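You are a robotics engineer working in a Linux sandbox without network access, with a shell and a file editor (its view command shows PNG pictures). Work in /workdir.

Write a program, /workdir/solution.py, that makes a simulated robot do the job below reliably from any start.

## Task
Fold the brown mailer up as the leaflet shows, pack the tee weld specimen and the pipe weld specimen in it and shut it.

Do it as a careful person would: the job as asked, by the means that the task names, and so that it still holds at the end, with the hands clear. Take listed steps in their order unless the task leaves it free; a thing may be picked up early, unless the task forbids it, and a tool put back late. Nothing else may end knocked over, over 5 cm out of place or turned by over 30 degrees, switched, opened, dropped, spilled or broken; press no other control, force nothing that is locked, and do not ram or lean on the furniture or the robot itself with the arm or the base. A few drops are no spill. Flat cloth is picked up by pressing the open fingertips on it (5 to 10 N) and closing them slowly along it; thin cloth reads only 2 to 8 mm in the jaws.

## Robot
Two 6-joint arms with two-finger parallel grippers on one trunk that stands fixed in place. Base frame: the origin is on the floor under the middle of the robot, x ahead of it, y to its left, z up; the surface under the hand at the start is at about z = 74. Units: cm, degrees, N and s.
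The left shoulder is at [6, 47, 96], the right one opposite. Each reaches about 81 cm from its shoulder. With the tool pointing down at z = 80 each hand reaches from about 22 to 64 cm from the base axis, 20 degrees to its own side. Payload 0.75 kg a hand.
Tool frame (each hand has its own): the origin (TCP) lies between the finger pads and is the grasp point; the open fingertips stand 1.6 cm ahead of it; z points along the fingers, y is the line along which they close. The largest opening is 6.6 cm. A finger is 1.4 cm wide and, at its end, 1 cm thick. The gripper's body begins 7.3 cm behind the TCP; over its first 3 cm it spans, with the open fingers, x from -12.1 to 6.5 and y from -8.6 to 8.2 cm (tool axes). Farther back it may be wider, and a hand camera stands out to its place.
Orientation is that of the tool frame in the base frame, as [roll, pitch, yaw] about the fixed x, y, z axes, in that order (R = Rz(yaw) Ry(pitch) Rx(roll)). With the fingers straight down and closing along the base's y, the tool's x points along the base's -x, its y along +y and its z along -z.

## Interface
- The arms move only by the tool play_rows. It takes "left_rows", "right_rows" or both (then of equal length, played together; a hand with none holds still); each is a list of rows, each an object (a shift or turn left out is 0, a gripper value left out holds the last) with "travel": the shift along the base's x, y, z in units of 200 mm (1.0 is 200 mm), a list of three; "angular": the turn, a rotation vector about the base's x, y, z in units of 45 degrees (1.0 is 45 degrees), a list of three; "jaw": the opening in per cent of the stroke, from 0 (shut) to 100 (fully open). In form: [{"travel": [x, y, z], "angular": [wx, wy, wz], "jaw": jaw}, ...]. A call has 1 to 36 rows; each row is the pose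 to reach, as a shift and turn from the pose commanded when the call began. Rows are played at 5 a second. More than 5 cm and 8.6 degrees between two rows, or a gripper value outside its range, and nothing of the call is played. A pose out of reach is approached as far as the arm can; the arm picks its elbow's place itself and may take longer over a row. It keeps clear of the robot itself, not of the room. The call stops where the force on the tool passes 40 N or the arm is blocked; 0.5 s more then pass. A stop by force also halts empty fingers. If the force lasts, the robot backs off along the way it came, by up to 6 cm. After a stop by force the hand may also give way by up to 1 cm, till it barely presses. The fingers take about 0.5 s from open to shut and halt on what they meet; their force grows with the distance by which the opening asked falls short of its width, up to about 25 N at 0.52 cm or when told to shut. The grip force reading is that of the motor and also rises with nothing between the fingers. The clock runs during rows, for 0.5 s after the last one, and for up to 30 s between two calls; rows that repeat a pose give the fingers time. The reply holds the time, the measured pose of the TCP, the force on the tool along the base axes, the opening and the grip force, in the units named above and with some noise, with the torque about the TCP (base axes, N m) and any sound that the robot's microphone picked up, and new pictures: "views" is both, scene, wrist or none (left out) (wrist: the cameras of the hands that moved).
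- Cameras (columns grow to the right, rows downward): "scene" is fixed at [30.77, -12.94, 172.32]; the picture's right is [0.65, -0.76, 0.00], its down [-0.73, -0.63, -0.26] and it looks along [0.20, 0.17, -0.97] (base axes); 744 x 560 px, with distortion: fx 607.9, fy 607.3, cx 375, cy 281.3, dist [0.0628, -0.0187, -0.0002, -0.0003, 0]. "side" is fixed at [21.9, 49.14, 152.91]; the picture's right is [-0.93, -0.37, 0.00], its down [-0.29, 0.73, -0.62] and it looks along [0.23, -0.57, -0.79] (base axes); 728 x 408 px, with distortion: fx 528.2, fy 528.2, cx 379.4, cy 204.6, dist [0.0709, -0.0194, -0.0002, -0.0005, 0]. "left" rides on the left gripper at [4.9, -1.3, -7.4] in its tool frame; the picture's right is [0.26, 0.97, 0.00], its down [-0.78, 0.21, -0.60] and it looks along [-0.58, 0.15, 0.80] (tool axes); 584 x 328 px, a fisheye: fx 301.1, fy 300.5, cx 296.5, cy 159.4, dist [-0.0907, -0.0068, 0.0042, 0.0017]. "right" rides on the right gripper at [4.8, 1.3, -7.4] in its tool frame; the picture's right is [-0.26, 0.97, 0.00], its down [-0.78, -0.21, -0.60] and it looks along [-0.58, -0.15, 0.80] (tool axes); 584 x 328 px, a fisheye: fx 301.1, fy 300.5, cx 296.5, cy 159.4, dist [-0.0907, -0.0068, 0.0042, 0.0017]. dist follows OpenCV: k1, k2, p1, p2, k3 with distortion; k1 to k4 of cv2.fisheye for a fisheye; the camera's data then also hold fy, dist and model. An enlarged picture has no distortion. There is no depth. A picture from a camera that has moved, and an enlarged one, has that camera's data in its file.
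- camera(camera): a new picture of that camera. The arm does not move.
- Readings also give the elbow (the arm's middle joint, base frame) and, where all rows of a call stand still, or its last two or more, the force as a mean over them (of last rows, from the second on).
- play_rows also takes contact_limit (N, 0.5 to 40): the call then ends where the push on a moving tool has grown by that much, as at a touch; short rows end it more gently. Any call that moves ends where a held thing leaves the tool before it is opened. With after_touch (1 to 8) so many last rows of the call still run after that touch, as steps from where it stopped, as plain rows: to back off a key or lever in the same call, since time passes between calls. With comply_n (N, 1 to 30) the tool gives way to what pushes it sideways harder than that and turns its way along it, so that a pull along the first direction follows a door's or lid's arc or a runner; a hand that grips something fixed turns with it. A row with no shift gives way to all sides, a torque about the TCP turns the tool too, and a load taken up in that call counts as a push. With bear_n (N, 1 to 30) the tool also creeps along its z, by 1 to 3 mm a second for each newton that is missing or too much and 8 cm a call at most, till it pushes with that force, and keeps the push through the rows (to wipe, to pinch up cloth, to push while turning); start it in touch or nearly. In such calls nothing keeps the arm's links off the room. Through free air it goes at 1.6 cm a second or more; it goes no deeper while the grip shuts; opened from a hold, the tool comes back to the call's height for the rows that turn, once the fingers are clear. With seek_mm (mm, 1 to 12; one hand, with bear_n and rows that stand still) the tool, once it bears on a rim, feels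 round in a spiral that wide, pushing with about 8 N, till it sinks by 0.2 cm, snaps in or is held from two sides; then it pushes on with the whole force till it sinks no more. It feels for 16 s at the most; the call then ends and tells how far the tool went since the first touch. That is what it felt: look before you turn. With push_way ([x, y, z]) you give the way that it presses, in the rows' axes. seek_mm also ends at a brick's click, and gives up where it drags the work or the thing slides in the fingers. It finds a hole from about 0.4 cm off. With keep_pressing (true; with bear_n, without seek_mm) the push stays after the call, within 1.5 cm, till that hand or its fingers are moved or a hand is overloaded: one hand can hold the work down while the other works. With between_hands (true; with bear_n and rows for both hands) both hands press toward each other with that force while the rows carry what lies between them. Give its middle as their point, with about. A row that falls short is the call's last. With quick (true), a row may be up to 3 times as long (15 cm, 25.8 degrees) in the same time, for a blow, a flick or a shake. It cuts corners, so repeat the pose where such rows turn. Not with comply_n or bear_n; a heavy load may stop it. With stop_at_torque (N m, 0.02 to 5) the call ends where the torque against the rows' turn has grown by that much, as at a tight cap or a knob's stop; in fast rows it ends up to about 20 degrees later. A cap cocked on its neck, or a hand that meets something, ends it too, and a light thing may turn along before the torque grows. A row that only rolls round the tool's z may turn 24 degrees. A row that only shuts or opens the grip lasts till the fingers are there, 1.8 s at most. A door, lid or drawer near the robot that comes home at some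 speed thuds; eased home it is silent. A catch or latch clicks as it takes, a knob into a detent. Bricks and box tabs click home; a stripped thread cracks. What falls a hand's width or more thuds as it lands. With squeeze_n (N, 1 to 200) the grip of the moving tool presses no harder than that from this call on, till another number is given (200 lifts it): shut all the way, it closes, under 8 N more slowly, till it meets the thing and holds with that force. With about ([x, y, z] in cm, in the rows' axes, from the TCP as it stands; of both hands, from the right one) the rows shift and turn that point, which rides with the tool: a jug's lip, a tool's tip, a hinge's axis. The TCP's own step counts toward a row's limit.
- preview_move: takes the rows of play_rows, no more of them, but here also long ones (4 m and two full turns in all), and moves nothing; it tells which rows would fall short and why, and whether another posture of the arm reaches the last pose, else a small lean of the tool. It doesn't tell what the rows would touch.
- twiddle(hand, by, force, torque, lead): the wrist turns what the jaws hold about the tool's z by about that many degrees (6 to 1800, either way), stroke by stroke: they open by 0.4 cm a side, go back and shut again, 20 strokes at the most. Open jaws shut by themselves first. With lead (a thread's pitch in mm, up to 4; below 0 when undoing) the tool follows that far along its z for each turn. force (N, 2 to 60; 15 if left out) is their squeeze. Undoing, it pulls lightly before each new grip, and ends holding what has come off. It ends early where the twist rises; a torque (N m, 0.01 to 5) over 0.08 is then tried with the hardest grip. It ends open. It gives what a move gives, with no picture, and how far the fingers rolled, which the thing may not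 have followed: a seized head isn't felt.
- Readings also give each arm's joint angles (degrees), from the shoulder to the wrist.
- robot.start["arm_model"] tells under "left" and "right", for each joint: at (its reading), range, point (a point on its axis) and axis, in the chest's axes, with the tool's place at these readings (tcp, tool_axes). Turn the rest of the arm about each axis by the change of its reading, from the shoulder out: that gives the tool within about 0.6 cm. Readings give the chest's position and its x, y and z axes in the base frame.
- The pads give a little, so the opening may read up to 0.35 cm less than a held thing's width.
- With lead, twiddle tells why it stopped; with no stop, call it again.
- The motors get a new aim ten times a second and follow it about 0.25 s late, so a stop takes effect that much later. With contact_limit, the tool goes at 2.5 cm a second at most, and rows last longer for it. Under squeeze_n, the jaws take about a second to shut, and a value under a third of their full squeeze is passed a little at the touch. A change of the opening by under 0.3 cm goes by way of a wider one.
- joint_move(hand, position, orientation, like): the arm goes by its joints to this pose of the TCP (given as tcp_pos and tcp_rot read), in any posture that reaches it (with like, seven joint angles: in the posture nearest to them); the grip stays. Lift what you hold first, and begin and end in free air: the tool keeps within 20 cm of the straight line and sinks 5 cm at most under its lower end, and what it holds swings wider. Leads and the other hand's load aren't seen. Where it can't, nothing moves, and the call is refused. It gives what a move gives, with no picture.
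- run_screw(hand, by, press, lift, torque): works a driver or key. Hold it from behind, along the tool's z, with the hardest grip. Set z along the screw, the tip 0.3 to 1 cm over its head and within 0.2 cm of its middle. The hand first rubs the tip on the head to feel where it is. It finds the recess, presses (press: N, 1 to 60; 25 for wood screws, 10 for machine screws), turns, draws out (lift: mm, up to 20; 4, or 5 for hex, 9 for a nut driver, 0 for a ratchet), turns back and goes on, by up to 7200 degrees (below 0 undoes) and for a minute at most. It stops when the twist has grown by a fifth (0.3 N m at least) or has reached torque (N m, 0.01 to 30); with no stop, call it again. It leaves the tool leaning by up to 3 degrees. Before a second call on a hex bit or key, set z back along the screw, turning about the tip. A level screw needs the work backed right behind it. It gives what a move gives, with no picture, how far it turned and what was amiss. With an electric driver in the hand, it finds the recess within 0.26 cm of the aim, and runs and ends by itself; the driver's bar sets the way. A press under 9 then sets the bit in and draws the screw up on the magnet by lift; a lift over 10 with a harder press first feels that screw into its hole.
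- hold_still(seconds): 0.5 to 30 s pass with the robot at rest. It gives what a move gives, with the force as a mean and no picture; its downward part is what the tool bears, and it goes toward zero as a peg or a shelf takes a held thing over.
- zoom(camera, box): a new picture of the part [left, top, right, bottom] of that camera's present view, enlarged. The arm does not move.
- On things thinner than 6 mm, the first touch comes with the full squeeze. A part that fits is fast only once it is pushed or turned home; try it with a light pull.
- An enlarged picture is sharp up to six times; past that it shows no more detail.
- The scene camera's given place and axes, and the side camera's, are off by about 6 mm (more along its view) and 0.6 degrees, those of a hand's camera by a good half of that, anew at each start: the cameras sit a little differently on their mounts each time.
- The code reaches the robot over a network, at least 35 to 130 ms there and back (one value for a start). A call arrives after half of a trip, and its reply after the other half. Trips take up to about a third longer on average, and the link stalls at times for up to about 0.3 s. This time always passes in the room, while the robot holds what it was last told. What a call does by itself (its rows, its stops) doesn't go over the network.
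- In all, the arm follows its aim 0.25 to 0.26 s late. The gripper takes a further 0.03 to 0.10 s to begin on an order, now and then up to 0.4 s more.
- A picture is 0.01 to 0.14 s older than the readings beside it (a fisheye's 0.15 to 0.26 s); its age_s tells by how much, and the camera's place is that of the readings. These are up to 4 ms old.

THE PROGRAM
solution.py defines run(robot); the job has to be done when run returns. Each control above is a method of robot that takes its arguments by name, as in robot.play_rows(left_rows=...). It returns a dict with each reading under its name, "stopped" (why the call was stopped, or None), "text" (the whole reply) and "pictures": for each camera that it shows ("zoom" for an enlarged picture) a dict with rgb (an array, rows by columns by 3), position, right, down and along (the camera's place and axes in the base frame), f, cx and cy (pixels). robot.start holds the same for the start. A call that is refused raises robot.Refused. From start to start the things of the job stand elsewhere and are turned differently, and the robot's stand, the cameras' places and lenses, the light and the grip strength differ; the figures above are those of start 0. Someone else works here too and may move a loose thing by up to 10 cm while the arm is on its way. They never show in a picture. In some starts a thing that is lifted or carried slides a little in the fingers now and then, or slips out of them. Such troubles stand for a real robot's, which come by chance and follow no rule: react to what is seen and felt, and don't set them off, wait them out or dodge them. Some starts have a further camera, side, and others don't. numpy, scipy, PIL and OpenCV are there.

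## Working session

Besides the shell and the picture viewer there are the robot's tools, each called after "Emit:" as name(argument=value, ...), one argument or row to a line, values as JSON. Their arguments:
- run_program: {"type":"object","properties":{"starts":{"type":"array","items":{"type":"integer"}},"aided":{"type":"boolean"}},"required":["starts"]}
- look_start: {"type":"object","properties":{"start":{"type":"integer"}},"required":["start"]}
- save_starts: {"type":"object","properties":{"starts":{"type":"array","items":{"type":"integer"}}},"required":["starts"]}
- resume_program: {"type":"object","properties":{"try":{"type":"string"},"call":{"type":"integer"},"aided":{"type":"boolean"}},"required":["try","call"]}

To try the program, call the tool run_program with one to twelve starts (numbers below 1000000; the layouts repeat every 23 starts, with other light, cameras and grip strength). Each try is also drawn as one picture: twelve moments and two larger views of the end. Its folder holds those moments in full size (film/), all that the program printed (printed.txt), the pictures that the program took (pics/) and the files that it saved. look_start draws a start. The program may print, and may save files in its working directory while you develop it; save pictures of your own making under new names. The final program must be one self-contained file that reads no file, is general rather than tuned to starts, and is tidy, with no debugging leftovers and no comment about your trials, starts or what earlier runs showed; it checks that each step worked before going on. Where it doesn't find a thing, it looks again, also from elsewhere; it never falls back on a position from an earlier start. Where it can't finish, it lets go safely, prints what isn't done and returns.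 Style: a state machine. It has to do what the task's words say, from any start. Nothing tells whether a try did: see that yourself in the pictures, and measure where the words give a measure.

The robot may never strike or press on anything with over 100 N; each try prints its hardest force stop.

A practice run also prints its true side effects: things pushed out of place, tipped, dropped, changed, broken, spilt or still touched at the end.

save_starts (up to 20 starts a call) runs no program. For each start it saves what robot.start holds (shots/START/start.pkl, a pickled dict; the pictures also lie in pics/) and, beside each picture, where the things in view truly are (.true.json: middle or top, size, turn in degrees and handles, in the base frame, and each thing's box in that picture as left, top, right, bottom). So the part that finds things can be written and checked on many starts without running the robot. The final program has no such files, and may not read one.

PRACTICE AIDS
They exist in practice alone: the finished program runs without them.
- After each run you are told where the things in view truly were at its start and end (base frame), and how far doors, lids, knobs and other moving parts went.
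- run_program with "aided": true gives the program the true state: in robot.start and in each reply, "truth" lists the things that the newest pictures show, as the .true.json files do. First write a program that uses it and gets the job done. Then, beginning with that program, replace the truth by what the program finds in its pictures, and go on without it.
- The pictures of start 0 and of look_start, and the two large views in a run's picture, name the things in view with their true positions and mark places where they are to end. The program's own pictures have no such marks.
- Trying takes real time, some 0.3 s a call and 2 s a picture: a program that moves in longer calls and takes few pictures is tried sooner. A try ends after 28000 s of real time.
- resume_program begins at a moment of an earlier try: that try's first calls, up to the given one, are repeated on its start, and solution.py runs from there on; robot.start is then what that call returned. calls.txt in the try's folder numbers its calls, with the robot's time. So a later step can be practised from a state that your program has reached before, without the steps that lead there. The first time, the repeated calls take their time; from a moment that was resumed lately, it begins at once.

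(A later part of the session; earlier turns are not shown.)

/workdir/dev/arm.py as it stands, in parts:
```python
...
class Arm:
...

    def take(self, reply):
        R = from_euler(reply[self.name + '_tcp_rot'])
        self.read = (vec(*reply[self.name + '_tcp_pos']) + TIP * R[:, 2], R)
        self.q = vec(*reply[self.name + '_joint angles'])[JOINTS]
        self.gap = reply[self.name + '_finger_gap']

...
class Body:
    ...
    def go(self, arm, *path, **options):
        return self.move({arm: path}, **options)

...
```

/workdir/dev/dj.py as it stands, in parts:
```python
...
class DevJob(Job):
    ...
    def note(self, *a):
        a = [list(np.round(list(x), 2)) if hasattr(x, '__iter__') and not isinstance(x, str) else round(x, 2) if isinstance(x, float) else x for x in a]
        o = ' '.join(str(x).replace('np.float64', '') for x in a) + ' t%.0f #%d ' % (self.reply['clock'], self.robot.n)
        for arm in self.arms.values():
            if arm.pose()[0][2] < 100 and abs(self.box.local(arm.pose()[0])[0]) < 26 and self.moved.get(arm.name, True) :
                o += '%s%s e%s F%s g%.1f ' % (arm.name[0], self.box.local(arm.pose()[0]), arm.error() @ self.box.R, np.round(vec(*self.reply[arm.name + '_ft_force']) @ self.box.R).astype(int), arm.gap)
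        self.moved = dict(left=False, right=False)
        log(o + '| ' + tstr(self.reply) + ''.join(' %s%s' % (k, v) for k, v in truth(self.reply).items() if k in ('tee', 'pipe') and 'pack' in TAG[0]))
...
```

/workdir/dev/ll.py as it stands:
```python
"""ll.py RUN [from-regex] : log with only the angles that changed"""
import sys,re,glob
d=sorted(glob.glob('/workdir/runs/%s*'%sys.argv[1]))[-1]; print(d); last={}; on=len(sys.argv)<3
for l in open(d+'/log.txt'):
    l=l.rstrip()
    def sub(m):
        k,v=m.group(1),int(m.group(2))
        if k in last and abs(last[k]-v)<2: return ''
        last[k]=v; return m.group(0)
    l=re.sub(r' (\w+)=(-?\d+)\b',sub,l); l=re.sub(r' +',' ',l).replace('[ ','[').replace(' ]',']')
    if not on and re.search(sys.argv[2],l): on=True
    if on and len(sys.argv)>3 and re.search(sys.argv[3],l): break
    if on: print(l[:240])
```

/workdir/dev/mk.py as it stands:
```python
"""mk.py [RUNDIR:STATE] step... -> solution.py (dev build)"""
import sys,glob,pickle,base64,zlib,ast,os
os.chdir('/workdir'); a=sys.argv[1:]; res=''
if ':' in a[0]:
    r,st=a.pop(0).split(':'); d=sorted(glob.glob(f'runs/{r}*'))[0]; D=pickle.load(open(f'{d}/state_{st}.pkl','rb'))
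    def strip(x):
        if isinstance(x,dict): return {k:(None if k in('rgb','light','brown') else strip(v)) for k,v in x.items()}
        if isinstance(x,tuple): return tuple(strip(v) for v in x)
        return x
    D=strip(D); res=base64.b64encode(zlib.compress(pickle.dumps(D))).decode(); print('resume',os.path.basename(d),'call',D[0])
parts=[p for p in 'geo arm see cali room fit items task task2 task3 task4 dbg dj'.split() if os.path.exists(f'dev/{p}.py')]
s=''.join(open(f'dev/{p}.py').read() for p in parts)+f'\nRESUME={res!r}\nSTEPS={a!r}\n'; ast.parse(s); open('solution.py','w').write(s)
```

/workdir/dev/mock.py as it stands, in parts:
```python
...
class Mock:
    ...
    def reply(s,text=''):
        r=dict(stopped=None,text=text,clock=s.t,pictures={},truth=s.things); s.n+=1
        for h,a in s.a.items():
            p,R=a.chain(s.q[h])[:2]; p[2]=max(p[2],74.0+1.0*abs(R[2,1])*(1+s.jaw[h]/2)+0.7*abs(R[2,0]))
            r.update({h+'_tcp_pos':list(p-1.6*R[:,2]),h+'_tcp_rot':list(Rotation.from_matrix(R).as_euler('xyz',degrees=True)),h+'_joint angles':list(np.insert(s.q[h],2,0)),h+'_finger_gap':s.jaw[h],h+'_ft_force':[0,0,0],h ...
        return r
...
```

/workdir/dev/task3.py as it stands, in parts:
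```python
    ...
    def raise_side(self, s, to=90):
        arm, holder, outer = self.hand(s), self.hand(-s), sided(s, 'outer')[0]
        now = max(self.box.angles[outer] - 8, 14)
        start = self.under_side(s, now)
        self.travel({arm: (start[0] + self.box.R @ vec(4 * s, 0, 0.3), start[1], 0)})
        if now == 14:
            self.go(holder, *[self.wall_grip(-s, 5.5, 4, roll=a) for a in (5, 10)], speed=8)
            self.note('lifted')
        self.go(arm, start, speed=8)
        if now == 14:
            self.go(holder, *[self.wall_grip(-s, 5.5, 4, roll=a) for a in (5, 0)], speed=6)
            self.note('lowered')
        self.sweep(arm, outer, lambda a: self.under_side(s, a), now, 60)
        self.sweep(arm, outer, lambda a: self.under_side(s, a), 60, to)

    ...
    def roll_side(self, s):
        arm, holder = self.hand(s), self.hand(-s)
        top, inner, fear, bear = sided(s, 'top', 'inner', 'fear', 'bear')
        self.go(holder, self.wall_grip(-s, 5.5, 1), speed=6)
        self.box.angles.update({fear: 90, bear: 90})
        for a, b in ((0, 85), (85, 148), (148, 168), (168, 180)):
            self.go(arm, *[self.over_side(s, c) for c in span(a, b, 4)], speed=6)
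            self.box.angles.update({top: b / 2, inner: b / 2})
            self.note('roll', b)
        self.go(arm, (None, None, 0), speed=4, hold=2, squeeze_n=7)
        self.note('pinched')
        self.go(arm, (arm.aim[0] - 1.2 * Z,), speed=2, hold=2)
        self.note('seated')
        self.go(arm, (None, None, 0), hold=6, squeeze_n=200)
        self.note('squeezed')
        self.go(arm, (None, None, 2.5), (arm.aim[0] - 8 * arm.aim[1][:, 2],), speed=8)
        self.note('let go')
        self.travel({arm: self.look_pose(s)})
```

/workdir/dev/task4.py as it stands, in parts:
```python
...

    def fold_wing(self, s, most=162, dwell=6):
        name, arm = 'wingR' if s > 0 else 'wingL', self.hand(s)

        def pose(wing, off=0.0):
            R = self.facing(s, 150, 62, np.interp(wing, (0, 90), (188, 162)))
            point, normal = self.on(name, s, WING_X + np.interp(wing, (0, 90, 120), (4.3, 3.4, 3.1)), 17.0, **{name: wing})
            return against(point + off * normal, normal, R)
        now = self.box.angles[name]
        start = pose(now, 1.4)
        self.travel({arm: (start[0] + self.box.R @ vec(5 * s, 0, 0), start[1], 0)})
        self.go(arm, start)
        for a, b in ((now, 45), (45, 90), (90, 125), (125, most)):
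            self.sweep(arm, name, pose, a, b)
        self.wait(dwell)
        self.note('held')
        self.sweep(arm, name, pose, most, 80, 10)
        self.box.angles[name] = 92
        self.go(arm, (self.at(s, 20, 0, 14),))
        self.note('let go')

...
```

```bash
cd /workdir; cat dev/see.py dev/cali.py; python3 dev/ll.py 042 | cut -c1-230
```

```text
# ---------------------------------------------------------------- seeing the flat blank

def colours(view):
    """Adds to a view how brown and how bright each pixel is, the table being white."""
    image = cv2.GaussianBlur(view.rgb.astype(np.float32), (0, 0), 0.7)
    small = image[::4, ::4].reshape(-1, 3)
    small = small[(small.max(1) < 252) & (small.min(1) > 20)]
    blue = small[:, 2]
    white = np.median(small[blue >= np.percentile(blue, 88)], 0)
    image = image / white
    view.light = image.mean(2)
    view.brown = (image[..., 0] - image[..., 2]) / (image[..., 0] + image[..., 2] + 0.25)
    card = view.brown[view.brown > 0.1]
    view.brown /= np.median(card) if len(card) > 300 else 0.22
    return view


class Box:
    """The mailer's place on the table and the angle of each crease."""

    def __init__(self, x, y, yaw, angles=None):
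        self.x, self.y, self.yaw = x, y, yaw
        self.angles = dict.fromkeys(NAMES[1:], 0.0) if angles is None else dict(angles)

    def copy(self):
        return Box(self.x, self.y, self.yaw, self.angles)

    @property
    def R(self):
        return rot(Z, self.yaw)

    @property
    def origin(self):
        return vec(self.x, self.y, TABLE)

    def world(self, *p):
        return self.origin + np.asarray(p[0] if len(p) == 1 else p, float) @ self.R.T

    def local(self, p):
        return (p - self.origin) @ self.R


def table_grid(step, x=(0, 90), y=(-60, 60)):
    xs, ys = np.arange(*x, step), np.arange(*y, step)
    return np.stack(np.broadcast_arrays(xs[:, None], ys[None], TABLE), -1)


def find_blank(view, yaws=range(-180, 180, 3)):
    """The flat blank's best place in a view, and the share of it that was seen."""
    step, half = 0.6, 48
    grid = table_grid(step, (-10, 95), (-65, 65))
    pixels = view.project(grid)
    seen = view.inside(pixels) & ((grid - view.position) @ view.axes[:, 2] > 1)
    card = (seen & (sample(view.brown, pixels) > 0.55)).astype(np.float32)
    table = (seen & (card == 0) & (sample(view.light, pixels) > 0.55)).astype(np.float32)
    best = (-np.inf, None)
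    for yaw in yaws:
        shape = np.zeros((2 * half + 1,) * 2, np.uint8)
        for panel in PANELS.values():
            corners = np.array(panel[3]) @ rot(Z, yaw)[:2, :2].T / step + half
            cv2.fillPoly(shape, [np.round(corners[:, ::-1] * 8).astype(np.int32)], 1, shift=3)
        ring = (cv2.dilate(shape, np.ones((7, 7), np.uint8)) - shape).astype(np.float32)
        shape = shape.astype(np.float32)
        score = (cv2.matchTemplate(card, shape - ring, cv2.TM_CCORR) - cv2.matchTemplate(table, shape, cv2.TM_CCORR))
        i, j = np.unravel_index(score.argmax(), score.shape)
        best = max(best, (score[i, j] / shape.sum(), (*grid[i + half, j + half, :2], yaw)))
    return Box(*best[1]), best[0]


RIM = flat_rim(0.45)


def image_normals(view, points, tangents, outward):
    pixels = view.project(points)
    t = view.project(points + 0.1 * tangents) - pixels
    n = np.c_[t[:, 1], -t[:, 0]] / np.maximum(np.linalg.norm(t, axis=1), 1e-6)[:, None]
    flip = ((view.project(points + 0.1 * outward) - pixels) * n).sum(1) < 0
    return pixels, np.where(flip[:, None], -n, n)


def find_rim(view, pixels, normals, reach):
    """Along each normal, the step from card to table: its distance and whether it is clear."""
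    s = np.arange(-reach - 4, reach + 4.01, 0.5)
    line = pixels[:, None] + s[None, :, None] * normals[:, None]
    brown = sample(view.brown, line)
    card = np.clip(brown, 0, 1)
    table = np.clip((sample(view.light, line) - 0.4) / 0.2, 0, 1) * (1 - card)

    def mean(a, lo, hi):
        c = np.cumsum(np.pad(a, ((0, 0), (1, 0))), 1)
        i = np.arange(8, len(s) - 8)
        return (c[:, i + hi] - c[:, i + lo]) / (hi - lo)

    clear = np.minimum(mean(card, -8, -3), mean(table, 3, 8))
    score = clear + 0.5 * (mean(card, -3, 0) - mean(card, 1, 4)) - 0.1 * np.abs(s[8:-8]) / reach
    i = score.argmax(1)
    window = np.take_along_axis(brown, (i + 8)[:, None] + np.arange(-5, 6), 1)
    share = np.clip((window - window[:, -1:]) / np.maximum(window[:, :1] - window[:, -1:], 1e-3), 0, 1)
    ok = (clear[np.arange(len(i)), i] > 0.55) & view.inside(pixels, 5)
    return s[8:-8][i] + 0.5 * (share.sum(1) - 5.5), ok


def pixel_slopes(view, points, normals):
    """Pixels along each normal per cm that the point moves along x, y and z."""
    here = view.project(points)
    return np.stack([((view.project(points + 0.01 * e) - here) * normals).sum(1) * 100 for e in EYE], 1)


def locate_camera(view, box, reaches=(24, 16, 10, 6, 4, 3, 3)):
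    """Moves the view's camera so that the flat blank fits; returns what that tells (information matrix)."""
    points, outward = box.world(RIM[0] + 0.1 * Z), RIM[1] @ box.R.T
    tangents = np.cross(Z, outward)
    for reach in reaches:
        pixels, normals = image_normals(view, points, tangents, outward)
        distance, ok = find_rim(view, pixels, normals, reach)
        if ok.sum() < 50:
            return None
        slopes = pixel_slopes(view, points[ok], normals[ok])
        J = -np.c_[slopes, np.cross(points[ok] - view.position, slopes)]
        span = np.linalg.norm(view.position - box.origin)
        damping = np.diag([1, 1, 1, span ** 2, span ** 2, span ** 2]) * (reach / span) ** 2
        step, scale = np.zeros(6), max(0.5, reach / 4)
        for _ in range(6):
            w = 1 / (1 + ((distance[ok] - J @ step) / scale) ** 2)
            information = J.T @ (w[:, None] * J)
            step = np.linalg.solve(information + damping, J.T @ (w * distance[ok]))
        view.position, view.axes = view.position + step[:3], rot_of(step[3:]) @ view.axes
    view.misfit = np.median(np.abs(distance[ok] - J @ step))
    view.count = ok.sum()
    return information / 2.0 ** 2 if view.misfit < 0.6 else None


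# ---------------------------------------------------------------- calibration of the arms on the flat blank


def tool(spin, tilt=0.0, toward=0.0):
    """Tool axes: the gripper's overhang points to the azimuth spin, the fingers lean by tilt toward an azimuth."""
    return rot(vec(sind(toward), -cosd(toward), 0), tilt) @ rot(Z, spin) @ DOWN


class Shot:
    """A hand camera's picture together with the arm's readings."""

    def __init__(self, arm, picture):
        self.arm, self.q, self.R = arm, arm.q.copy(), arm.read[1]
        self.view = colours(View(picture))
        self.read = (self.view.position.copy(), self.view.axes.copy())
        self.view.position, self.view.axes = self.camera(arm.offset, arm.mount)

    def camera(self, offset, mount):
        D, t = self.arm.correction(self.q, offset)
        position = self.read[0] + self.R @ mount[:3]
        return D @ position + t, D @ rot_of(self.R @ np.radians(mount[3:])) @ self.read[1]

    def measure(self, box, search):
        """Finds where the camera truly was against the flat blank."""
        view = self.view
        if search:
            seen, share = find_blank(view, box.yaw + np.arange(-9, 10, 3))
            if share < 0.15 or np.linalg.norm(seen.origin - box.origin) > 9:
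                return False
            D = box.R @ seen.R.T
            view.position, view.axes = box.origin + D @ (view.position - seen.origin), D @ view.axes
        information = locate_camera(view, box)
        if information is None:
            return False
        _, _, axes, points = self.arm.chain(self.q)
        play = np.r_[np.cross(axes, view.position - points).T, axes.T] * np.radians([.08, .08, .1, .2, .2, .25])
        spread = np.linalg.inv(information + 1e-3 * np.eye(6)) + play @ play.T
        self.whiten = np.linalg.inv(np.linalg.cholesky(spread))
        self.against = (box.local(view.position), box.R.T @ view.axes)
        return True

    def misfit(self, offset, mount, box):
        position, axes = self.camera(offset, mount)
        return self.whiten @ np.r_[box.world(self.against[0]) - position, rotvec(box.R @ self.against[1] @ axes.T)]


def fit_arms(arms, groups):
    """Fits joint offsets, camera mounts and the blank's places to the shots. groups: [(box, shots)]."""
    spread = np.array(([1.0, 1.5, 1.5, 2.0, 2.5, 2.5] + [0.3] * 3 + [0.3] * 3) * 2 + [5, 5, 5] * len(groups))
    start = np.concatenate([np.r_[a.offset, a.mount] for a in arms] + [[b.x, b.y, b.yaw] for b, _ in groups])
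    prior = np.r_[np.zeros(24), start[24:]]

    def residuals(x):
        out = [(x - prior) / spread]
        for g, (_, shots) in enumerate(groups):
            box = Box(*x[24 + 3 * g:27 + 3 * g])
            for shot in shots:
                i = 12 * arms.index(shot.arm)
                r = shot.misfit(x[i:i + 6], x[i + 6:i + 12], box)
                out.append(r / (1 + r @ r / 25) ** 0.25)
        return np.concatenate(out)

    fit = least_squares(residuals, start, x_scale=spread, ftol=1e-4, max_nfev=25)
    for i, arm in enumerate(arms):
        arm.offset, arm.mount = fit.x[12 * i:12 * i + 6], fit.x[12 * i + 6:12 * i + 12]
        arm.aim = arm.chain(arm.aim_q)[:2]
    for g, (box, _) in enumerate(groups):
        box.x, box.y, box.yaw = fit.x[24 + 3 * g:27 + 3 * g]
    return fit
/workdir/runs/042_start14
wall held t467 #235 l[-21.88 -4.67 19.41] e[0.13 0.31 0.41] F[1 2 -3] g6.4 r[5.51 -5.2 3.12] e[0.01 0.09 -0.03] F[8 -5 4] g0.2 | (36.8, 0.3, 74.2, -91.0, 0) front=86 back=82 fearR=90 bearR=86 wingR=3 fearL=87 bearL=85
== done hold_wall_1_5.5 call 235 t 466.9
lifted t471 #237 l[-24.1 -1.88 1.56] e[0.07 0.12 0.08] F[1 1 3] g0.0 r[5.96 -5.15 3.78] e[-0.14 0.15 0.02] F[-9 7 -5] g0.2 | (36.8, 0.3, 75.8, -90.0, 10) outerR=9
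lowered t474 #239 l[-20.17 -2.07 1.22] e[-0. -0.07 0.04] F[-2 -4 4] g0.0 r[5.52 -5.27 3.17] e[0.02 0.02 0.02] F[9 -5 3] g0.2 | (36.8, 0.3, 74.2, -91.0, 0) outerL=9 topL=4 innerL=4
outerL 60 t478 #240 l[-15.84 -1.75 8.34] e[-0.27 0.25 -0.11] F[-3 1 -6] g0.0 | (36.8, 0.3, 74.2, -91.0, 0) outerL=51 topL=8 innerL=7
outerL 90 t482 #241 l[-10.73 -1.66 10.] e[-0.27 0.34 0.09] F[-7 -7 0] g0.0 | (36.7, 0.4, 74.2, -91.0, 1) fearL=89 bearL=88 outerL=84 topL=6 innerL=5
== done raise_side_-1 call 241 t 481.7
outerL 36 t486 #242 l[-18.54 -1.82 5.79] e[0.07 0.18 0.13] F[2 1 4] g0.0 | (36.8, 0.3, 74.2, -91.0, 0) fearL=87 bearL=85 outerL=39
side left t487 #243 l[-22.56 -1.86 5.63] e[0.06 0.14 -0.02] F[3 6 -9] g0.0 | (36.8, 0.3, 74.2, -91.0, 0)
== done lower_side_-1 call 243 t 487.3
wall left t490 #244 r[5.43 -5.29 14.11] e[-0.07 0.04 -0.03] F[-11 5 -5] g4.0 | (36.8, 0.3, 74.1, -91.0, 0)
== done leave_wall_1_5.5 call 244 t 490.4
LOOK #249 (36.8, 0.3, 74.1, -91.0, 0)
== done look call 249 t 497.4
wall held t509 #253 l[-5.35 -5.3 3.17] e[0.15 -0. 0.02] F[-7 -5 2] g0.3 r[22.08 -4.68 19.23] e[-0.03 -0.08 0.23] F[-3 3 -1] g6.6 | (36.8, 0.3, 74.2, -91.0, 0)
== done hold_wall_-1_5.5 call 253 t 508.7
straightened t515 #256 r[7.43 6.1 4.28] e[0.13 0.17 -0.05] F[-7 14 -9] g0.0 | (36.8, 0.2, 74.3, -92.0, 1) back=89
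left it t517 #257 r[15.35 7.87 4.86] e[0.05 0.08 -0.06] F[-6 12 -10] g0.0 | (36.8, 0.3, 74.2, -91.0, 0) back=86
== done straighten_back_1 call 257 t 517.0
lifted t520 #259 l[-5.97 -5.34 3.76] e[0.13 -0.04 0.] F[8 6 -6] g0.2 r[24.04 -1.81 1.57] e[-0.13 0.19 0.09] F[-1 6 -9] g0.0 | (36.8, 0.8, 75.3, -91.0, 7)
lowered t523 #261 l[-5.45 -5.01 3.34] e[0.05 0.28 0.2] F[-9 -5 5] g0.3 r[20.2 -2.24 1.22] e[0.03 -0.24 0.04] F[3 -5 5] g0.0 | (37.2, 0.6, 74.2, -90.0, 1) back=84 topR=6 innerR=5
outerR 60 t527 #262 r[15.79 -1.92 8.41] e[0.22 0.08 -0.04] F[1 0 -7] g0.0 | (37.1, 0.4, 74.3, -90.0, 1) outerR=53
outerR 90 t531 #263 r[10.6 -1.77 10.] e[0.15 0.23 0.09] F[9 -7 2] g0.0 | (37.1, 0.4, 74.4, -90.0, 2) bearR=88 outerR=84
== done raise_side_1 call 263 t 531.1
roll 85 t537 #265 l[-5.36 -5.04 3.29] e[0.14 0.13 0.14] F[-5 -5 2] g0.3 r[8.22 -1.73 6.7] e[-0.04 0.17 0.28] F[8 -6 2] g5.0 | (37.0, 0.4, 74.2, -91.0, 0) front=88 bearR=90 outerR=90 topR=62 innerR=12
roll 148 t541 #266 r[7.79 -1.86 2.73] e[-0.21 0.12 0.2] F[8 -5 4] g3.9 | (37.0, 0.4, 74.2, -91.0, 0) topR=93 innerR=47
roll 168 t543 #267 r[8.43 -1.96 2.6] e[-0.24 0.04 0.25] F[3 0 4] g2.1 | (37.0, 0.4, 74.2, -91.0, 0) topR=95 innerR=66
roll 180 t544 #268 r[8.52 -1.97 2.69] e[-0.46 0.03 0.26] F[-11 7 -4] g1.8 | (37.0, 0.4, 74.2, -91.0, 0) topR=86 innerR=77
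pinched t545 #269 r[8.66 -2.03 2.7] e[-0.32 -0.03 0.27] F[-13 7 -5] g1.9 | (36.9, 0.3, 74.2, -91.0, 0) innerR=79
seated t547 #270 r[8.55 -1.87 2.03] e[-0.44 0.13 0.8] F[3 -2 13] g2.0 | (36.9, 0.4, 74.2, -91.0, 0)
squeezed t549 #271 r[8.95 -1.75 1.96] e[-0.04 0.25 0.73] F[7 -4 14] g0.8 | (37.0, 0.5, 74.1, -91.0, 0) topR=70 innerR=110
let go t552 #272 r[8.91 -3.17 9.08] e[-0.07 -0.06 -0.07] F[0 0 -7] g2.5 | (36.8, 0.2, 74.2, -91.0, 1) bearR=86 outerR=52 topR=52 innerR=58
== done roll_side_1 call 273 t 555.7
wall left t558 #274 l[-5.46 -5.37 14.02] e[0.04 -0.04 -0.12] F[6 4 -5] g4.0 r[21.91 -4.44 19.19] e[-0.09 0.06 0.19] F[-5 6 -2] g6.4 | (36.8, 0.2, 74.1, -91.0, 0) front=85
== done leave_wall_-1_5.5 call 274 t 558.1
LOOK #279 (36.8, 0.2, 74.1, -91.0, 0)
== done look call 279 t 565.1
wall held t576 #283 l[-22.15 -4.61 19.17] e[-0.05 -0.11 0.17] F[3 4 -1] g6.5 r[5.43 -5.27 3.18] e[-0.07 0.03 0.03] F[7 -4 2] g0.2 | (36.9, 0.2, 74.2, -91.0, 0) topR=56 innerR=62
== done hold_wall_1_5.5 call 283 t 576.4
outerL 60 t584 #286 l[-15.72 -1.97 8.39] e[-0.15 0.03 -0.06] F[-1 0 -6] g0.0 | (36.9, 0.2, 74.2, -91.0, 0) outerL=56
outerL 90 t587 #287 l[-10.64 -1.65 10.] e[-0.19 0.35 0.09] F[-7 -7 0] g0.0 | (36.9, 0.3, 74.2, -91.0, 0) fearL=89 bearL=88 outerL=85 topL=4 innerL=3
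== done raise_side_-1 call 287 t 587.4
roll 85 t594 #289 l[-8.3 -1.64 6.67] e[-0.05 0.25 0.25] F[-8 -5 4] g5.1 r[5.46 -5.03 3.17] e[-0.04 0.15 0.02] F[7 -3 2] g0.2 | (36.9, 0.2, 74.2, -91.0, 0) front=89 bearL=90 outerL=90 topL=63 innerL=12
roll 148 t598 #290 l[-7.65 -1.88 2.73] e[0.35 0.1 0.21] F[-8 -6 4] g3.6 | (36.9, 0.2, 74.1, -91.0, 0) topL=94 innerL=49
roll 168 t600 #291 l[-8.3 -1.87 2.56] e[0.36 0.13 0.21] F[0 0 4] g2.1 | (36.9, 0.2, 74.1, -91.0, 0) topL=96 innerL=65
roll 180 t602 #292 l[-8.72 -1.84 2.72] e[0.27 0.16 0.29] F[7 6 -4] g1.1 | (37.0, 0.2, 74.1, -91.0, 0) topL=69 innerL=107
pinched t603 #293 l[-8.87 -1.8 2.72] e[0.12 0.2 0.29] F[7 6 -4] g0.9 | (37.0, 0.2, 74.2, -91.0, 0) innerL=110
 sound #294 heard: click []
seated t605 #294 l[-8.88 -1.69 1.83] e[0.11 0.31 0.6] F[-3 -2 11] g1.0 | (37.0, 0.2, 74.2, -91.0, 0) topL=85 innerL=95
squeezed t607 #295 l[-8.87 -1.68 1.81] e[0.12 0.32 0.58] F[-2 0 13] g0.9 | (37.0, 0.2, 74.2, -91.0, 0)
let go t609 #296 l[-8.89 -2.93 9.17] e[0.09 0.19 0.02] F[1 0 -6] g2.5 | (37.0, 0.2, 74.1, -91.0, 0)
== done roll_side_-1 call 297 t 613.0
wall left t615 #298 l[-21.93 -4.5 19.08] e[0.07 0. 0.08] F[5 7 0] g6.6 r[5.24 -5.39 14.2] e[-0.26 -0.06 0.06] F[-11 5 -4] g4.0 | (37.1, 0.2, 74.1, -91.0, 0) topR=52 innerR=58
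== done leave_wall_1_5.5 call 298 t 615.4
LOOK #303 (37.1, 0.2, 74.1, -91.0, 0)
== done look call 303 t 622.5
above t628 #305 l[-22.02 -4.85 19.1] e[-0.02 -0.05 0.1] F[3 4 -2] g6.6 r[16.58 17.78 3.31] e[0.05 0.06 0.01] F[-2 4 5] g6.6 | (37.1, 0.2, 74.1, -91.0, 0) tee(54.1, -17.2, 74.8, -37.0, 0) pipe(53.1, 17.1, 74.8, 166.0, 0)
settled t629 #306 | (37.1, 0.2, 74.1, -91.0, 0) tee(54.1, -17.2, 74.8, -37.0, 0) pipe(53.1, 17.1, 74.8, 166.0, 0)
gripped tee 0 0.8 t632 #308 r[16.59 17.76 0.23] e[0.05 0.05 -0.07] F[-1 0 4] g0.7 | (37.1, 0.2, 74.1, -91.0, 0) tee(54.1, -17.2, 74.8, -38.0, 0) pipe(53.1, 17.1, 74.8, 166.0, 0)
lifted t634 #309 r[16.6 17.72 8.98] e[0.07 0.01 -0.32] F[-5 6 -8] g0.7 | (37.1, 0.2, 74.1, -91.0, 0) tee(54.1, -17.3, 83.5, -38.0, 0) pipe(53.1, 17.1, 74.8, 166.0, 0)
down t645 #313 r[3.24 0.12 1.45] e[0.04 -0.08 -0.03] F[12 -7 2] g0.7 | (37.1, 0.2, 74.1, -91.0, 0) tee(37.8, -2.9, 76.3, 89.0, 16) pipe(53.1, 17.1, 74.8, 166.0, 0)
packed t649 #315 r[3.16 -1.71 10.44] e[-0.04 0.09 -0.04] F[0 0 -6] g1.8 | (37.1, 0.2, 74.1, -91.0, 0) tee(37.8, -2.9, 75.1, 88.0, 0) pipe(53.1, 17.1, 74.8, 166.0, 0)
== done pack_1_job.item_'tee' call 316 t 653.0
above t661 #318 l[-17.18 15.69 3.52] e[-0.08 0.07 0.02] F[2 3 4] g6.6 r[21.94 -4.54 19.2] e[-0.06 -0.04 0.2] F[-5 5 -1] g6.6 | (37.1, 0.2, 74.1, -91.0, 0) tee(37.8, -2.9, 75.1, 88.0, 0) pipe(53.1, 17.1, 74.8, 166.0, 0)
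settled t662 #319 | (37.1, 0.2, 74.1, -91.0, 0) tee(37.8, -2.9, 75.1, 88.0, 0) pipe(53.1, 17.1, 74.8, 166.0, 0)
gripped pipe 16 4.2 t666 #321 l[-17.06 15.65 0.35] e[0.04 0.03 -0.15] F[-6 -11 5] g4.2 | (37.1, 0.2, 74.1, -91.0, 0) tee(37.8, -2.9, 75.1, 88.0, 0) pipe(52.9, 17.3, 74.8, 166.0, 0)
lifted t668 #322 l[-17.11 15.65 9.2] e[-0.01 0.02 -0.29] F[1 1 -7] g4.2 | (37.1, 0.2, 74.1, -91.0, 0) tee(37.8, -2.9, 75.1, 88.0, 0) pipe(52.8, 17.4, 83.7, 166.0, 1)
down t684 #327 l[-3.12 0.11 0.76] e[0.08 -0.09 -0.08] F[-9 -6 4] g4.2 | (37.1, 0.2, 74.1, -91.0, 0) tee(37.8, -2.9, 75.1, 88.0, 0) pipe(37.2, 3.5, 75.3, -61.0, 0)
packed t687 #329 l[-3.1 -1.63 9.82] e[0.1 0.17 -0.02] F[0 1 -7] g5.2 | (37.1, 0.2, 74.1, -91.0, 0) tee(37.8, -2.9, 75.1, 88.0, 0) pipe(37.2, 3.4, 75.1, -61.0, 0)
== done pack_-1_job.item_'pipe' call 330 t 691.4
LOOK #335 (37.1, 0.2, 74.1, -91.0, 0)
== done look call 335 t 693.5
lid held t710 #344 l[-3.18 5.26 13.57] e[-0.18 0.01 -0.01] F[10 10 -1] g0.2 r[21.99 -4.57 19.32] e[-0.01 -0.07 0.32] F[0 1 1] g6.6 | (37.4, 0.2, 74.2, -91.0, 0) back=88 lid=5
== done hold_lid_-1 call 344 t 709.9
wingR 45 t715 #347 r[12.18 4.1 12.02] e[0.53 0.77 0.15] F[0 10 -6] g0.0 | (37.2, 0.2, 74.2, -92.0, 1) wingR=30
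wingR 90 t717 #348 r[9.25 2.36 11.92] e[0.23 0.43 0.11] F[-4 8 -7] g0.0 | (37.4, 0.4, 74.2, -91.0, 1) wingR=84 outerR=54 topR=56 innerR=61
wingR 125 t719 #349 r[7.44 2.69 11.8] e[0.43 0.3 -0.03] F[10 -7 4] g0.0 | (37.5, 0.4, 74.2, -91.0, 1) wingR=115
wingR 162 t720 #350 r[6.22 3.84 11.79] e[0.59 0.62 -0.08] F[11 -8 4] g0.0 | (38.0, 0.8, 74.2, -90.0, 1) wingR=143
held t727 #351 | (38.0, 0.8, 74.3, -90.0, 1)
wingR 80 t730 #352 r[9.64 1.9 11.85] e[-0.04 -0.14 0.05] F[4 -8 4] g0.0 | (37.7, 0.5, 74.3, -91.0, 1) wingR=86 outerR=50 innerR=63
let go t731 #353 r[19.89 0.25 14.21] e[-0.11 0.25 0.21] F[-4 7 -6] g0.0 | (37.7, 0.4, 74.3, -91.0, 1)
== done fold_wing_1 call 353 t 731.1
== done leave_lid_-1 call 354 t 734.2
LOOK #359 (37.6, 0.4, 74.1, -90.0, 0) wingR=84
== done look call 359 t 741.3
lid held t757 #367 l[-21.89 -4.62 19.15] e[-0.02 -0.01 0.15] F[2 4 -2] g6.6 r[3.13 5.11 13.63] e[0.13 0.09 0.03] F[2 -1 5] g0.2 | (37.7, 0.5, 74.2, -90.0, 0)
== done hold_lid_1 call 367 t 757.0
wingL 45 t762 #370 l[-12.25 3.85 12.04] e[-0.6 0.75 0.15] F[1 10 -6] g0.0 | (37.6, 0.5, 74.1, -89.0, 0) wingL=30
wingL 90 t764 #371 l[-9.36 2.19 11.95] e[-0.34 0.48 0.14] F[2 8 -6] g0.0 | (37.7, 0.4, 74.1, -90.0, 0) wingL=82
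wingL 125 t766 #372 l[-7.34 2.46 11.89] e[-0.33 0.29 0.05] F[-7 -6 4] g0.0 | (37.7, 0.4, 74.1, -90.0, 0) wingL=117
wingL 162 t767 #373 l[-6.25 3.52 11.86] e[-0.62 0.52 -0.03] F[-9 -7 4] g0.0 | (38.0, 0.3, 74.1, -91.0, 0) wingL=148
held t774 #374 | (38.0, 0.3, 74.1, -91.0, 0)
wingL 80 t777 #375 l[-9.65 1.87 11.85] e[0.02 0.05 0.03] F[-4 -6 4] g0.0 | (38.0, 0.3, 74.1, -91.0, 0) wingL=88
let go t778 #376 l[-19.93 0.18 14.12] e[0.07 0.18 0.12] F[3 9 -6] g0.0 | (38.0, 0.3, 74.1, -91.0, 0)
== done fold_wing_-1 call 376 t 778.3
== done leave_lid_1 call 377 t 781.3
LOOK #382 (38.0, 0.3, 74.1, -91.0, 0)
== done look call 382 t 788.1
backed t803 #389 l[-7.46 6.54 4.17] e[-0.16 0.16 -0.05] F[7 16 -10] g0.0 r[0.76 7.81 20.75] e[0.03 -0.09 0.3] F[-3 2 4] g0.0 | (38.0, 0.3, 74.1, -91.0, 0)
tuck [(20.0), (3.0)] t805 #390 r[-0.69 1.78 20.04] e[0.23 0.38 0.28] F[19 -8 -3] g0.0 | (36.4, 0.8, 74.2, -86.0, 0) back=91 lid=9 tuck=2
tuck [(50.0), (8.0)] t808 #391 r[-2.95 -3.44 17.73] e[0.55 1.78 2.24] F[-14 9 12] g0.0 | (32.3, 2.2, 74.1, -79.0, 0) lid=15 innerR=71
!! #392 stopped in row 7 (right hand): the force on the tool passed its limit at 45 N (the readings are from after the stop); the commanded pose is now the measured one []
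 {'left_ft_force': [2.2, -1.6, -1.0], 'left_torque': [-0.01, 0.08, -0.07], 'left_gripper_force': 23.9, 'left_joint angles': [25.1, 61.9, 0.0, 63.7, 65.2, 81.8, -104.1], 'right_ft_force': [2.8, 5.0, 9.3], 'right_torque': [0.04, 0.0
^^^^^^^^^^^^^^^^^^^^^^^^^^^^^^^^^^^^^^^^^^^^^^^^^^^^^^^^^^^^^^^^^^^^^^^^^^^^^^^^^^^^^^^^^^^
 File "solution.py", line 414, in go
 return self.move({arm: path}, **options)
 ~~~~~~~~~^^^^^^^^^^^^^^^^^^^^^^^^
 File "solution.py", line 411, in move
 return self.follow(self.plan(paths, speed), hold, **options)
 ~~~~~~~~~~~^^^^^^^^^^^^^^^^^^^^^^^^^^^^^^^^^^^^^^^^^^
 File "solution.py", line 426, in follow
 return self.play(steps, **options)
 ~~~~~~~~~^^^^^^^^^^^^^^^^^^
 File "solution.py", line 1370, in play
 return super().play(steps, **k)
 ~~~~~~~~~~~~^^^^^^^^^^^^
 File "solution.py", line 461, in play
 raise Trouble(stopped or 'a pose was out of reach')
<run_path>.Trouble: stopped in row 7 (right hand): the force on the tool passed its limit at 45 N (the readings are from after the stop); the commanded pose is now the measured one
```

```bash
cd /workdir; python3 - <<'E'
import re
p='dev/task3.py'; s=open(p).read()
a=s.index("        self.go(arm, (None, None, 0), speed=4, hold=2, squeeze_n=7)"); b=s.index("        self.go(arm, (None, None, 2.5), (arm.aim[0] - 8")
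s=s[:a]+'''        clicks = self.clicks
        self.go(arm, (None, None, 0), speed=4, hold=4, squeeze_n=200)
        self.note('pinched')
        for squeeze, depth in ((8, 1.3), (13, 0.7)):
            if self.clicks == clicks:
                self.go(arm, (arm.aim[0] - depth * Z,), speed=2, hold=2, squeeze_n=squeeze)
                self.note('seated')
'''+s[b:].replace("speed=8)","speed=8, squeeze_n=200)",1)
open(p,'w').write(s)
p='dev/arm.py'; s=open(p).read()
s=s.replace('''    def take(self, reply):
        self.reply = reply
''','''    clicks = 0

    def take(self, reply):
        self.reply = reply
        self.clicks += 'click' in reply['text']
''')
open(p,'w').write(s)
p='dev/task4.py'; s=open(p).read()
s=s.replace("most=162, dwell=6","most=176, dwell=6")
open(p,'w').write(s)
E
python3 dev/mk.py 042:raise_side_1 'roll_side(1)' 'leave_wall(-1,5.5)' look 'hold_wall(1,5.5)' 'raise_side(-1)' 'roll_side(-1)' 'leave_wall(1,5.5)' look "pack(1,job.item('tee'))" "pack(-1,job.item('pipe'))" look 'hold_lid(-1)' 'fold_wing(1)' 'leave_lid(-1)' look 'hold_lid(1)' 'fold_wing(-1)' 'leave_lid(1)' look shut look; python3 dev/mock.py 14 | tail -20
```

```text
resume 042_start14 call 263
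calls 400 pictures 18 time 261

roll_side(1): l.root/front 0.0#264(0.5); l.tip/front -0.3#264(1.0); l.fish/r.rail 1.2#267(0.2); r.root/innerR -0.3#269(0.2); r.tip/innerR -0.3#269(0.2); r.root/outerR -0.4#270(0.5); r.root/topR -0.4#270(0.5); r.root/fearR -0.0#270(0.5); r.tip/fearR -0.0#270(0.5); r.tip/outerR -0.4#270(0.5); 
hold_wall(1,5.5): r.root/front 0.0#283(0.4); r.tip/front -0.1#283(0.4); 
raise_side(-1): r.root/front 0.0#284(0.1); r.tip/front -0.1#284(0.1); 
roll_side(-1): r.root/front 0.0#288(0.5); r.tip/front -0.3#288(1.0); l.rail/r.fish 1.5#290(1.0); l.root/innerL -0.3#293(0.2); l.tip/innerL -0.3#293(0.2); l.root/outerL -0.4#294(0.5); l.root/topL -0.4#294(0.5); l.root/fearL -0.0#294(0.5); l.tip/fearL -0.0#294(0.5); l.tip/outerL -0.4#294(0.5); 
hold_lid(-1): l.root/tuck -0.0#338(0.4); l.tip/lid -0.0#338(0.4); l.tip/tuck -0.0#338(0.4); 
fold_wing(1): l.root/tuck -0.0#339(0.1); l.tip/lid -0.0#339(0.1); l.tip/tuck -0.0#339(0.1); 
hold_lid(1): r.root/tuck -0.0#359(0.4); r.tip/lid -0.0#359(0.4); r.tip/tuck -0.0#359(0.4); 
fold_wing(-1): r.tip/lid -0.0#360(0.1); r.tip/tuck -0.0#360(0.1); r.root/tuck -0.0#360(0.1); 
```

Emit:
resume_program(
  try="042_start14",
  call=263,
  aided=true,
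)

```text
start 14: the program ran to its end; ended at 841 s after 147 calls; force stops 0; side effects: none; picture: runs/043_start14/film.png
truly, at the start (base frame, cm): brown mailer middle [36.5, -0.2, 74.1], turned -88.0 degrees; tee weld specimen middle [54.1, -17.2, 74.8], turned -37.0 degrees; brown mailer inside top [36.9, -0.1, 74.3], turned -88.0 degrees; pipe weld specimen middle [53.1, 17.1, 74.8], turned 166.0 degrees; brown mailer left outer wall middle [36.0, 12.1, 74.1], turned to -0.0 degrees (shut 90.0, open 0.0); brown mailer left wall top middle [35.9, 15.4, 74.1], turned to -0.0 degrees (shut 90.0, open 0.0); brown mailer left back ear middle [44.0, 11.4, 74.1], turned to 0.0 degrees (shut 90.0, open 0.0); brown mailer left inner wall middle [35.8, 18.6, 74.1], turned to -0.0 degrees (shut 90.0, open 0.0); brown mailer left front ear middle [28.1, 10.8, 74.1], turned to -0.0 degrees (shut 90.0, open 0.0); brown mailer left lid wing middle [52.2, 10.8, 74.1], turned to 0.0 degrees (shut 90.0, open 0.0); brown mailer back wall middle [44.6, 0.2, 74.1], turned to -0.0 degrees (shut 90.0, open 0.0); brown mailer front wall middle [28.5, -0.5, 74.1], turned to -0.0 degrees (shut 90.0, open 0.0); brown mailer right front ear middle [29.0, -11.7, 74.1], turned to -0.0 degrees (shut 90.0, open 0.0); brown mailer right wall top middle [37.1, -15.7, 74.1], turned to -0.0 degrees (shut 90.0, open 0.0); brown mailer right inner wall middle [37.3, -18.9, 74.1], turned to -0.0 degrees (shut 90.0, open 0.0); brown mailer lid middle [52.6, 0.5, 74.1], turned to -0.0 degrees (shut 90.0, open 0.0)
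truly, at the end (base frame, cm): brown mailer middle [27.0, 3.3, 74.1], turned -88.0 degrees; tee weld specimen middle [29.9, 0.0, 75.1], turned 92.0 degrees; brown mailer inside top [27.4, 3.4, 74.3], turned -88.0 degrees; pipe weld specimen middle [28.6, 6.8, 75.1], turned -177.0 degrees; brown mailer left lid wing middle [27.9, 11.4, 83.6], turned to 94.9 degrees (shut 90.0, open 0.0); brown mailer right lid wing middle [29.6, -6.8, 84.2], turned to 24.2 degrees (shut 90.0, open 0.0); brown mailer left wall top middle [26.7, 12.4, 80.1], turned to 82.6 degrees (shut 90.0, open 0.0); brown mailer right wall top middle [27.3, -9.7, 78.9], turned to 64.2 degrees (shut 90.0, open 0.0); brown mailer left back ear middle [29.7, 12.4, 77.0], turned to 89.4 degrees (shut 90.0, open 0.0); brown mailer tuck flap middle [26.8, 3.3, 91.3], turned to 0.8 degrees (shut 90.0, open 0.0); brown mailer right inner wall middle [27.2, -6.8, 79.8], turned to 54.7 degrees (shut 90.0, open 0.0); brown mailer left outer wall middle [26.7, 12.7, 77.1], turned to 89.6 degrees (shut 90.0, open 0.0); brown mailer left inner wall middle [26.7, 12.0, 77.3], turned to 96.6 degrees (shut 90.0, open 0.0); brown mailer lid middle [30.1, 3.4, 84.5], turned to 27.1 degrees (shut 90.0, open 0.0); brown mailer left front ear middle [23.8, 12.3, 77.0], turned to 89.4 degrees (shut 90.0, open 0.0); brown mailer right outer wall middle [27.3, -7.9, 76.4], turned to 49.2 degrees (shut 90.0, open 0.0)
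truly, parts that move: brown mailer left outer wall turns from 90 (shut) to 0 (open) degrees: -0 at the start, -0 to 90.4 on the way, 89.6 at the end; brown mailer left wall top turns from 90 (shut) to 0 (open) degrees: -0 at the start, -0.6 to 93.7 on the way, 82.6 at the end; brown mailer left back ear turns from 90 (shut) to 0 (open) degrees: 0 at the start, 0 to 89.9 on the way, 89.4 at the end; brown mailer left inner wall turns from 90 (shut) to 0 (open) degrees: -0 at the start, -0 to 111.2 on the way, 96.6 at the end; brown mailer left front ear turns from 90 (shut) to 0 (open) degrees: -0 at the start, -0 to 89.9 on the way, 89.4 at the end; brown mailer left lid wing turns from 90 (shut) to 0 (open) degrees: 0 at the start, 0 to 161.6 on the way, 94.9 at the end; brown mailer back wall turns from 90 (shut) to 0 (open) degrees: -0 at the start, -0 to 91.4 on the way, 88.7 at the end; brown mailer front wall turns from 90 (shut) to 0 (open) degrees: -0 at the start, -0 to 89.8 on the way, 89.7 at the end
```

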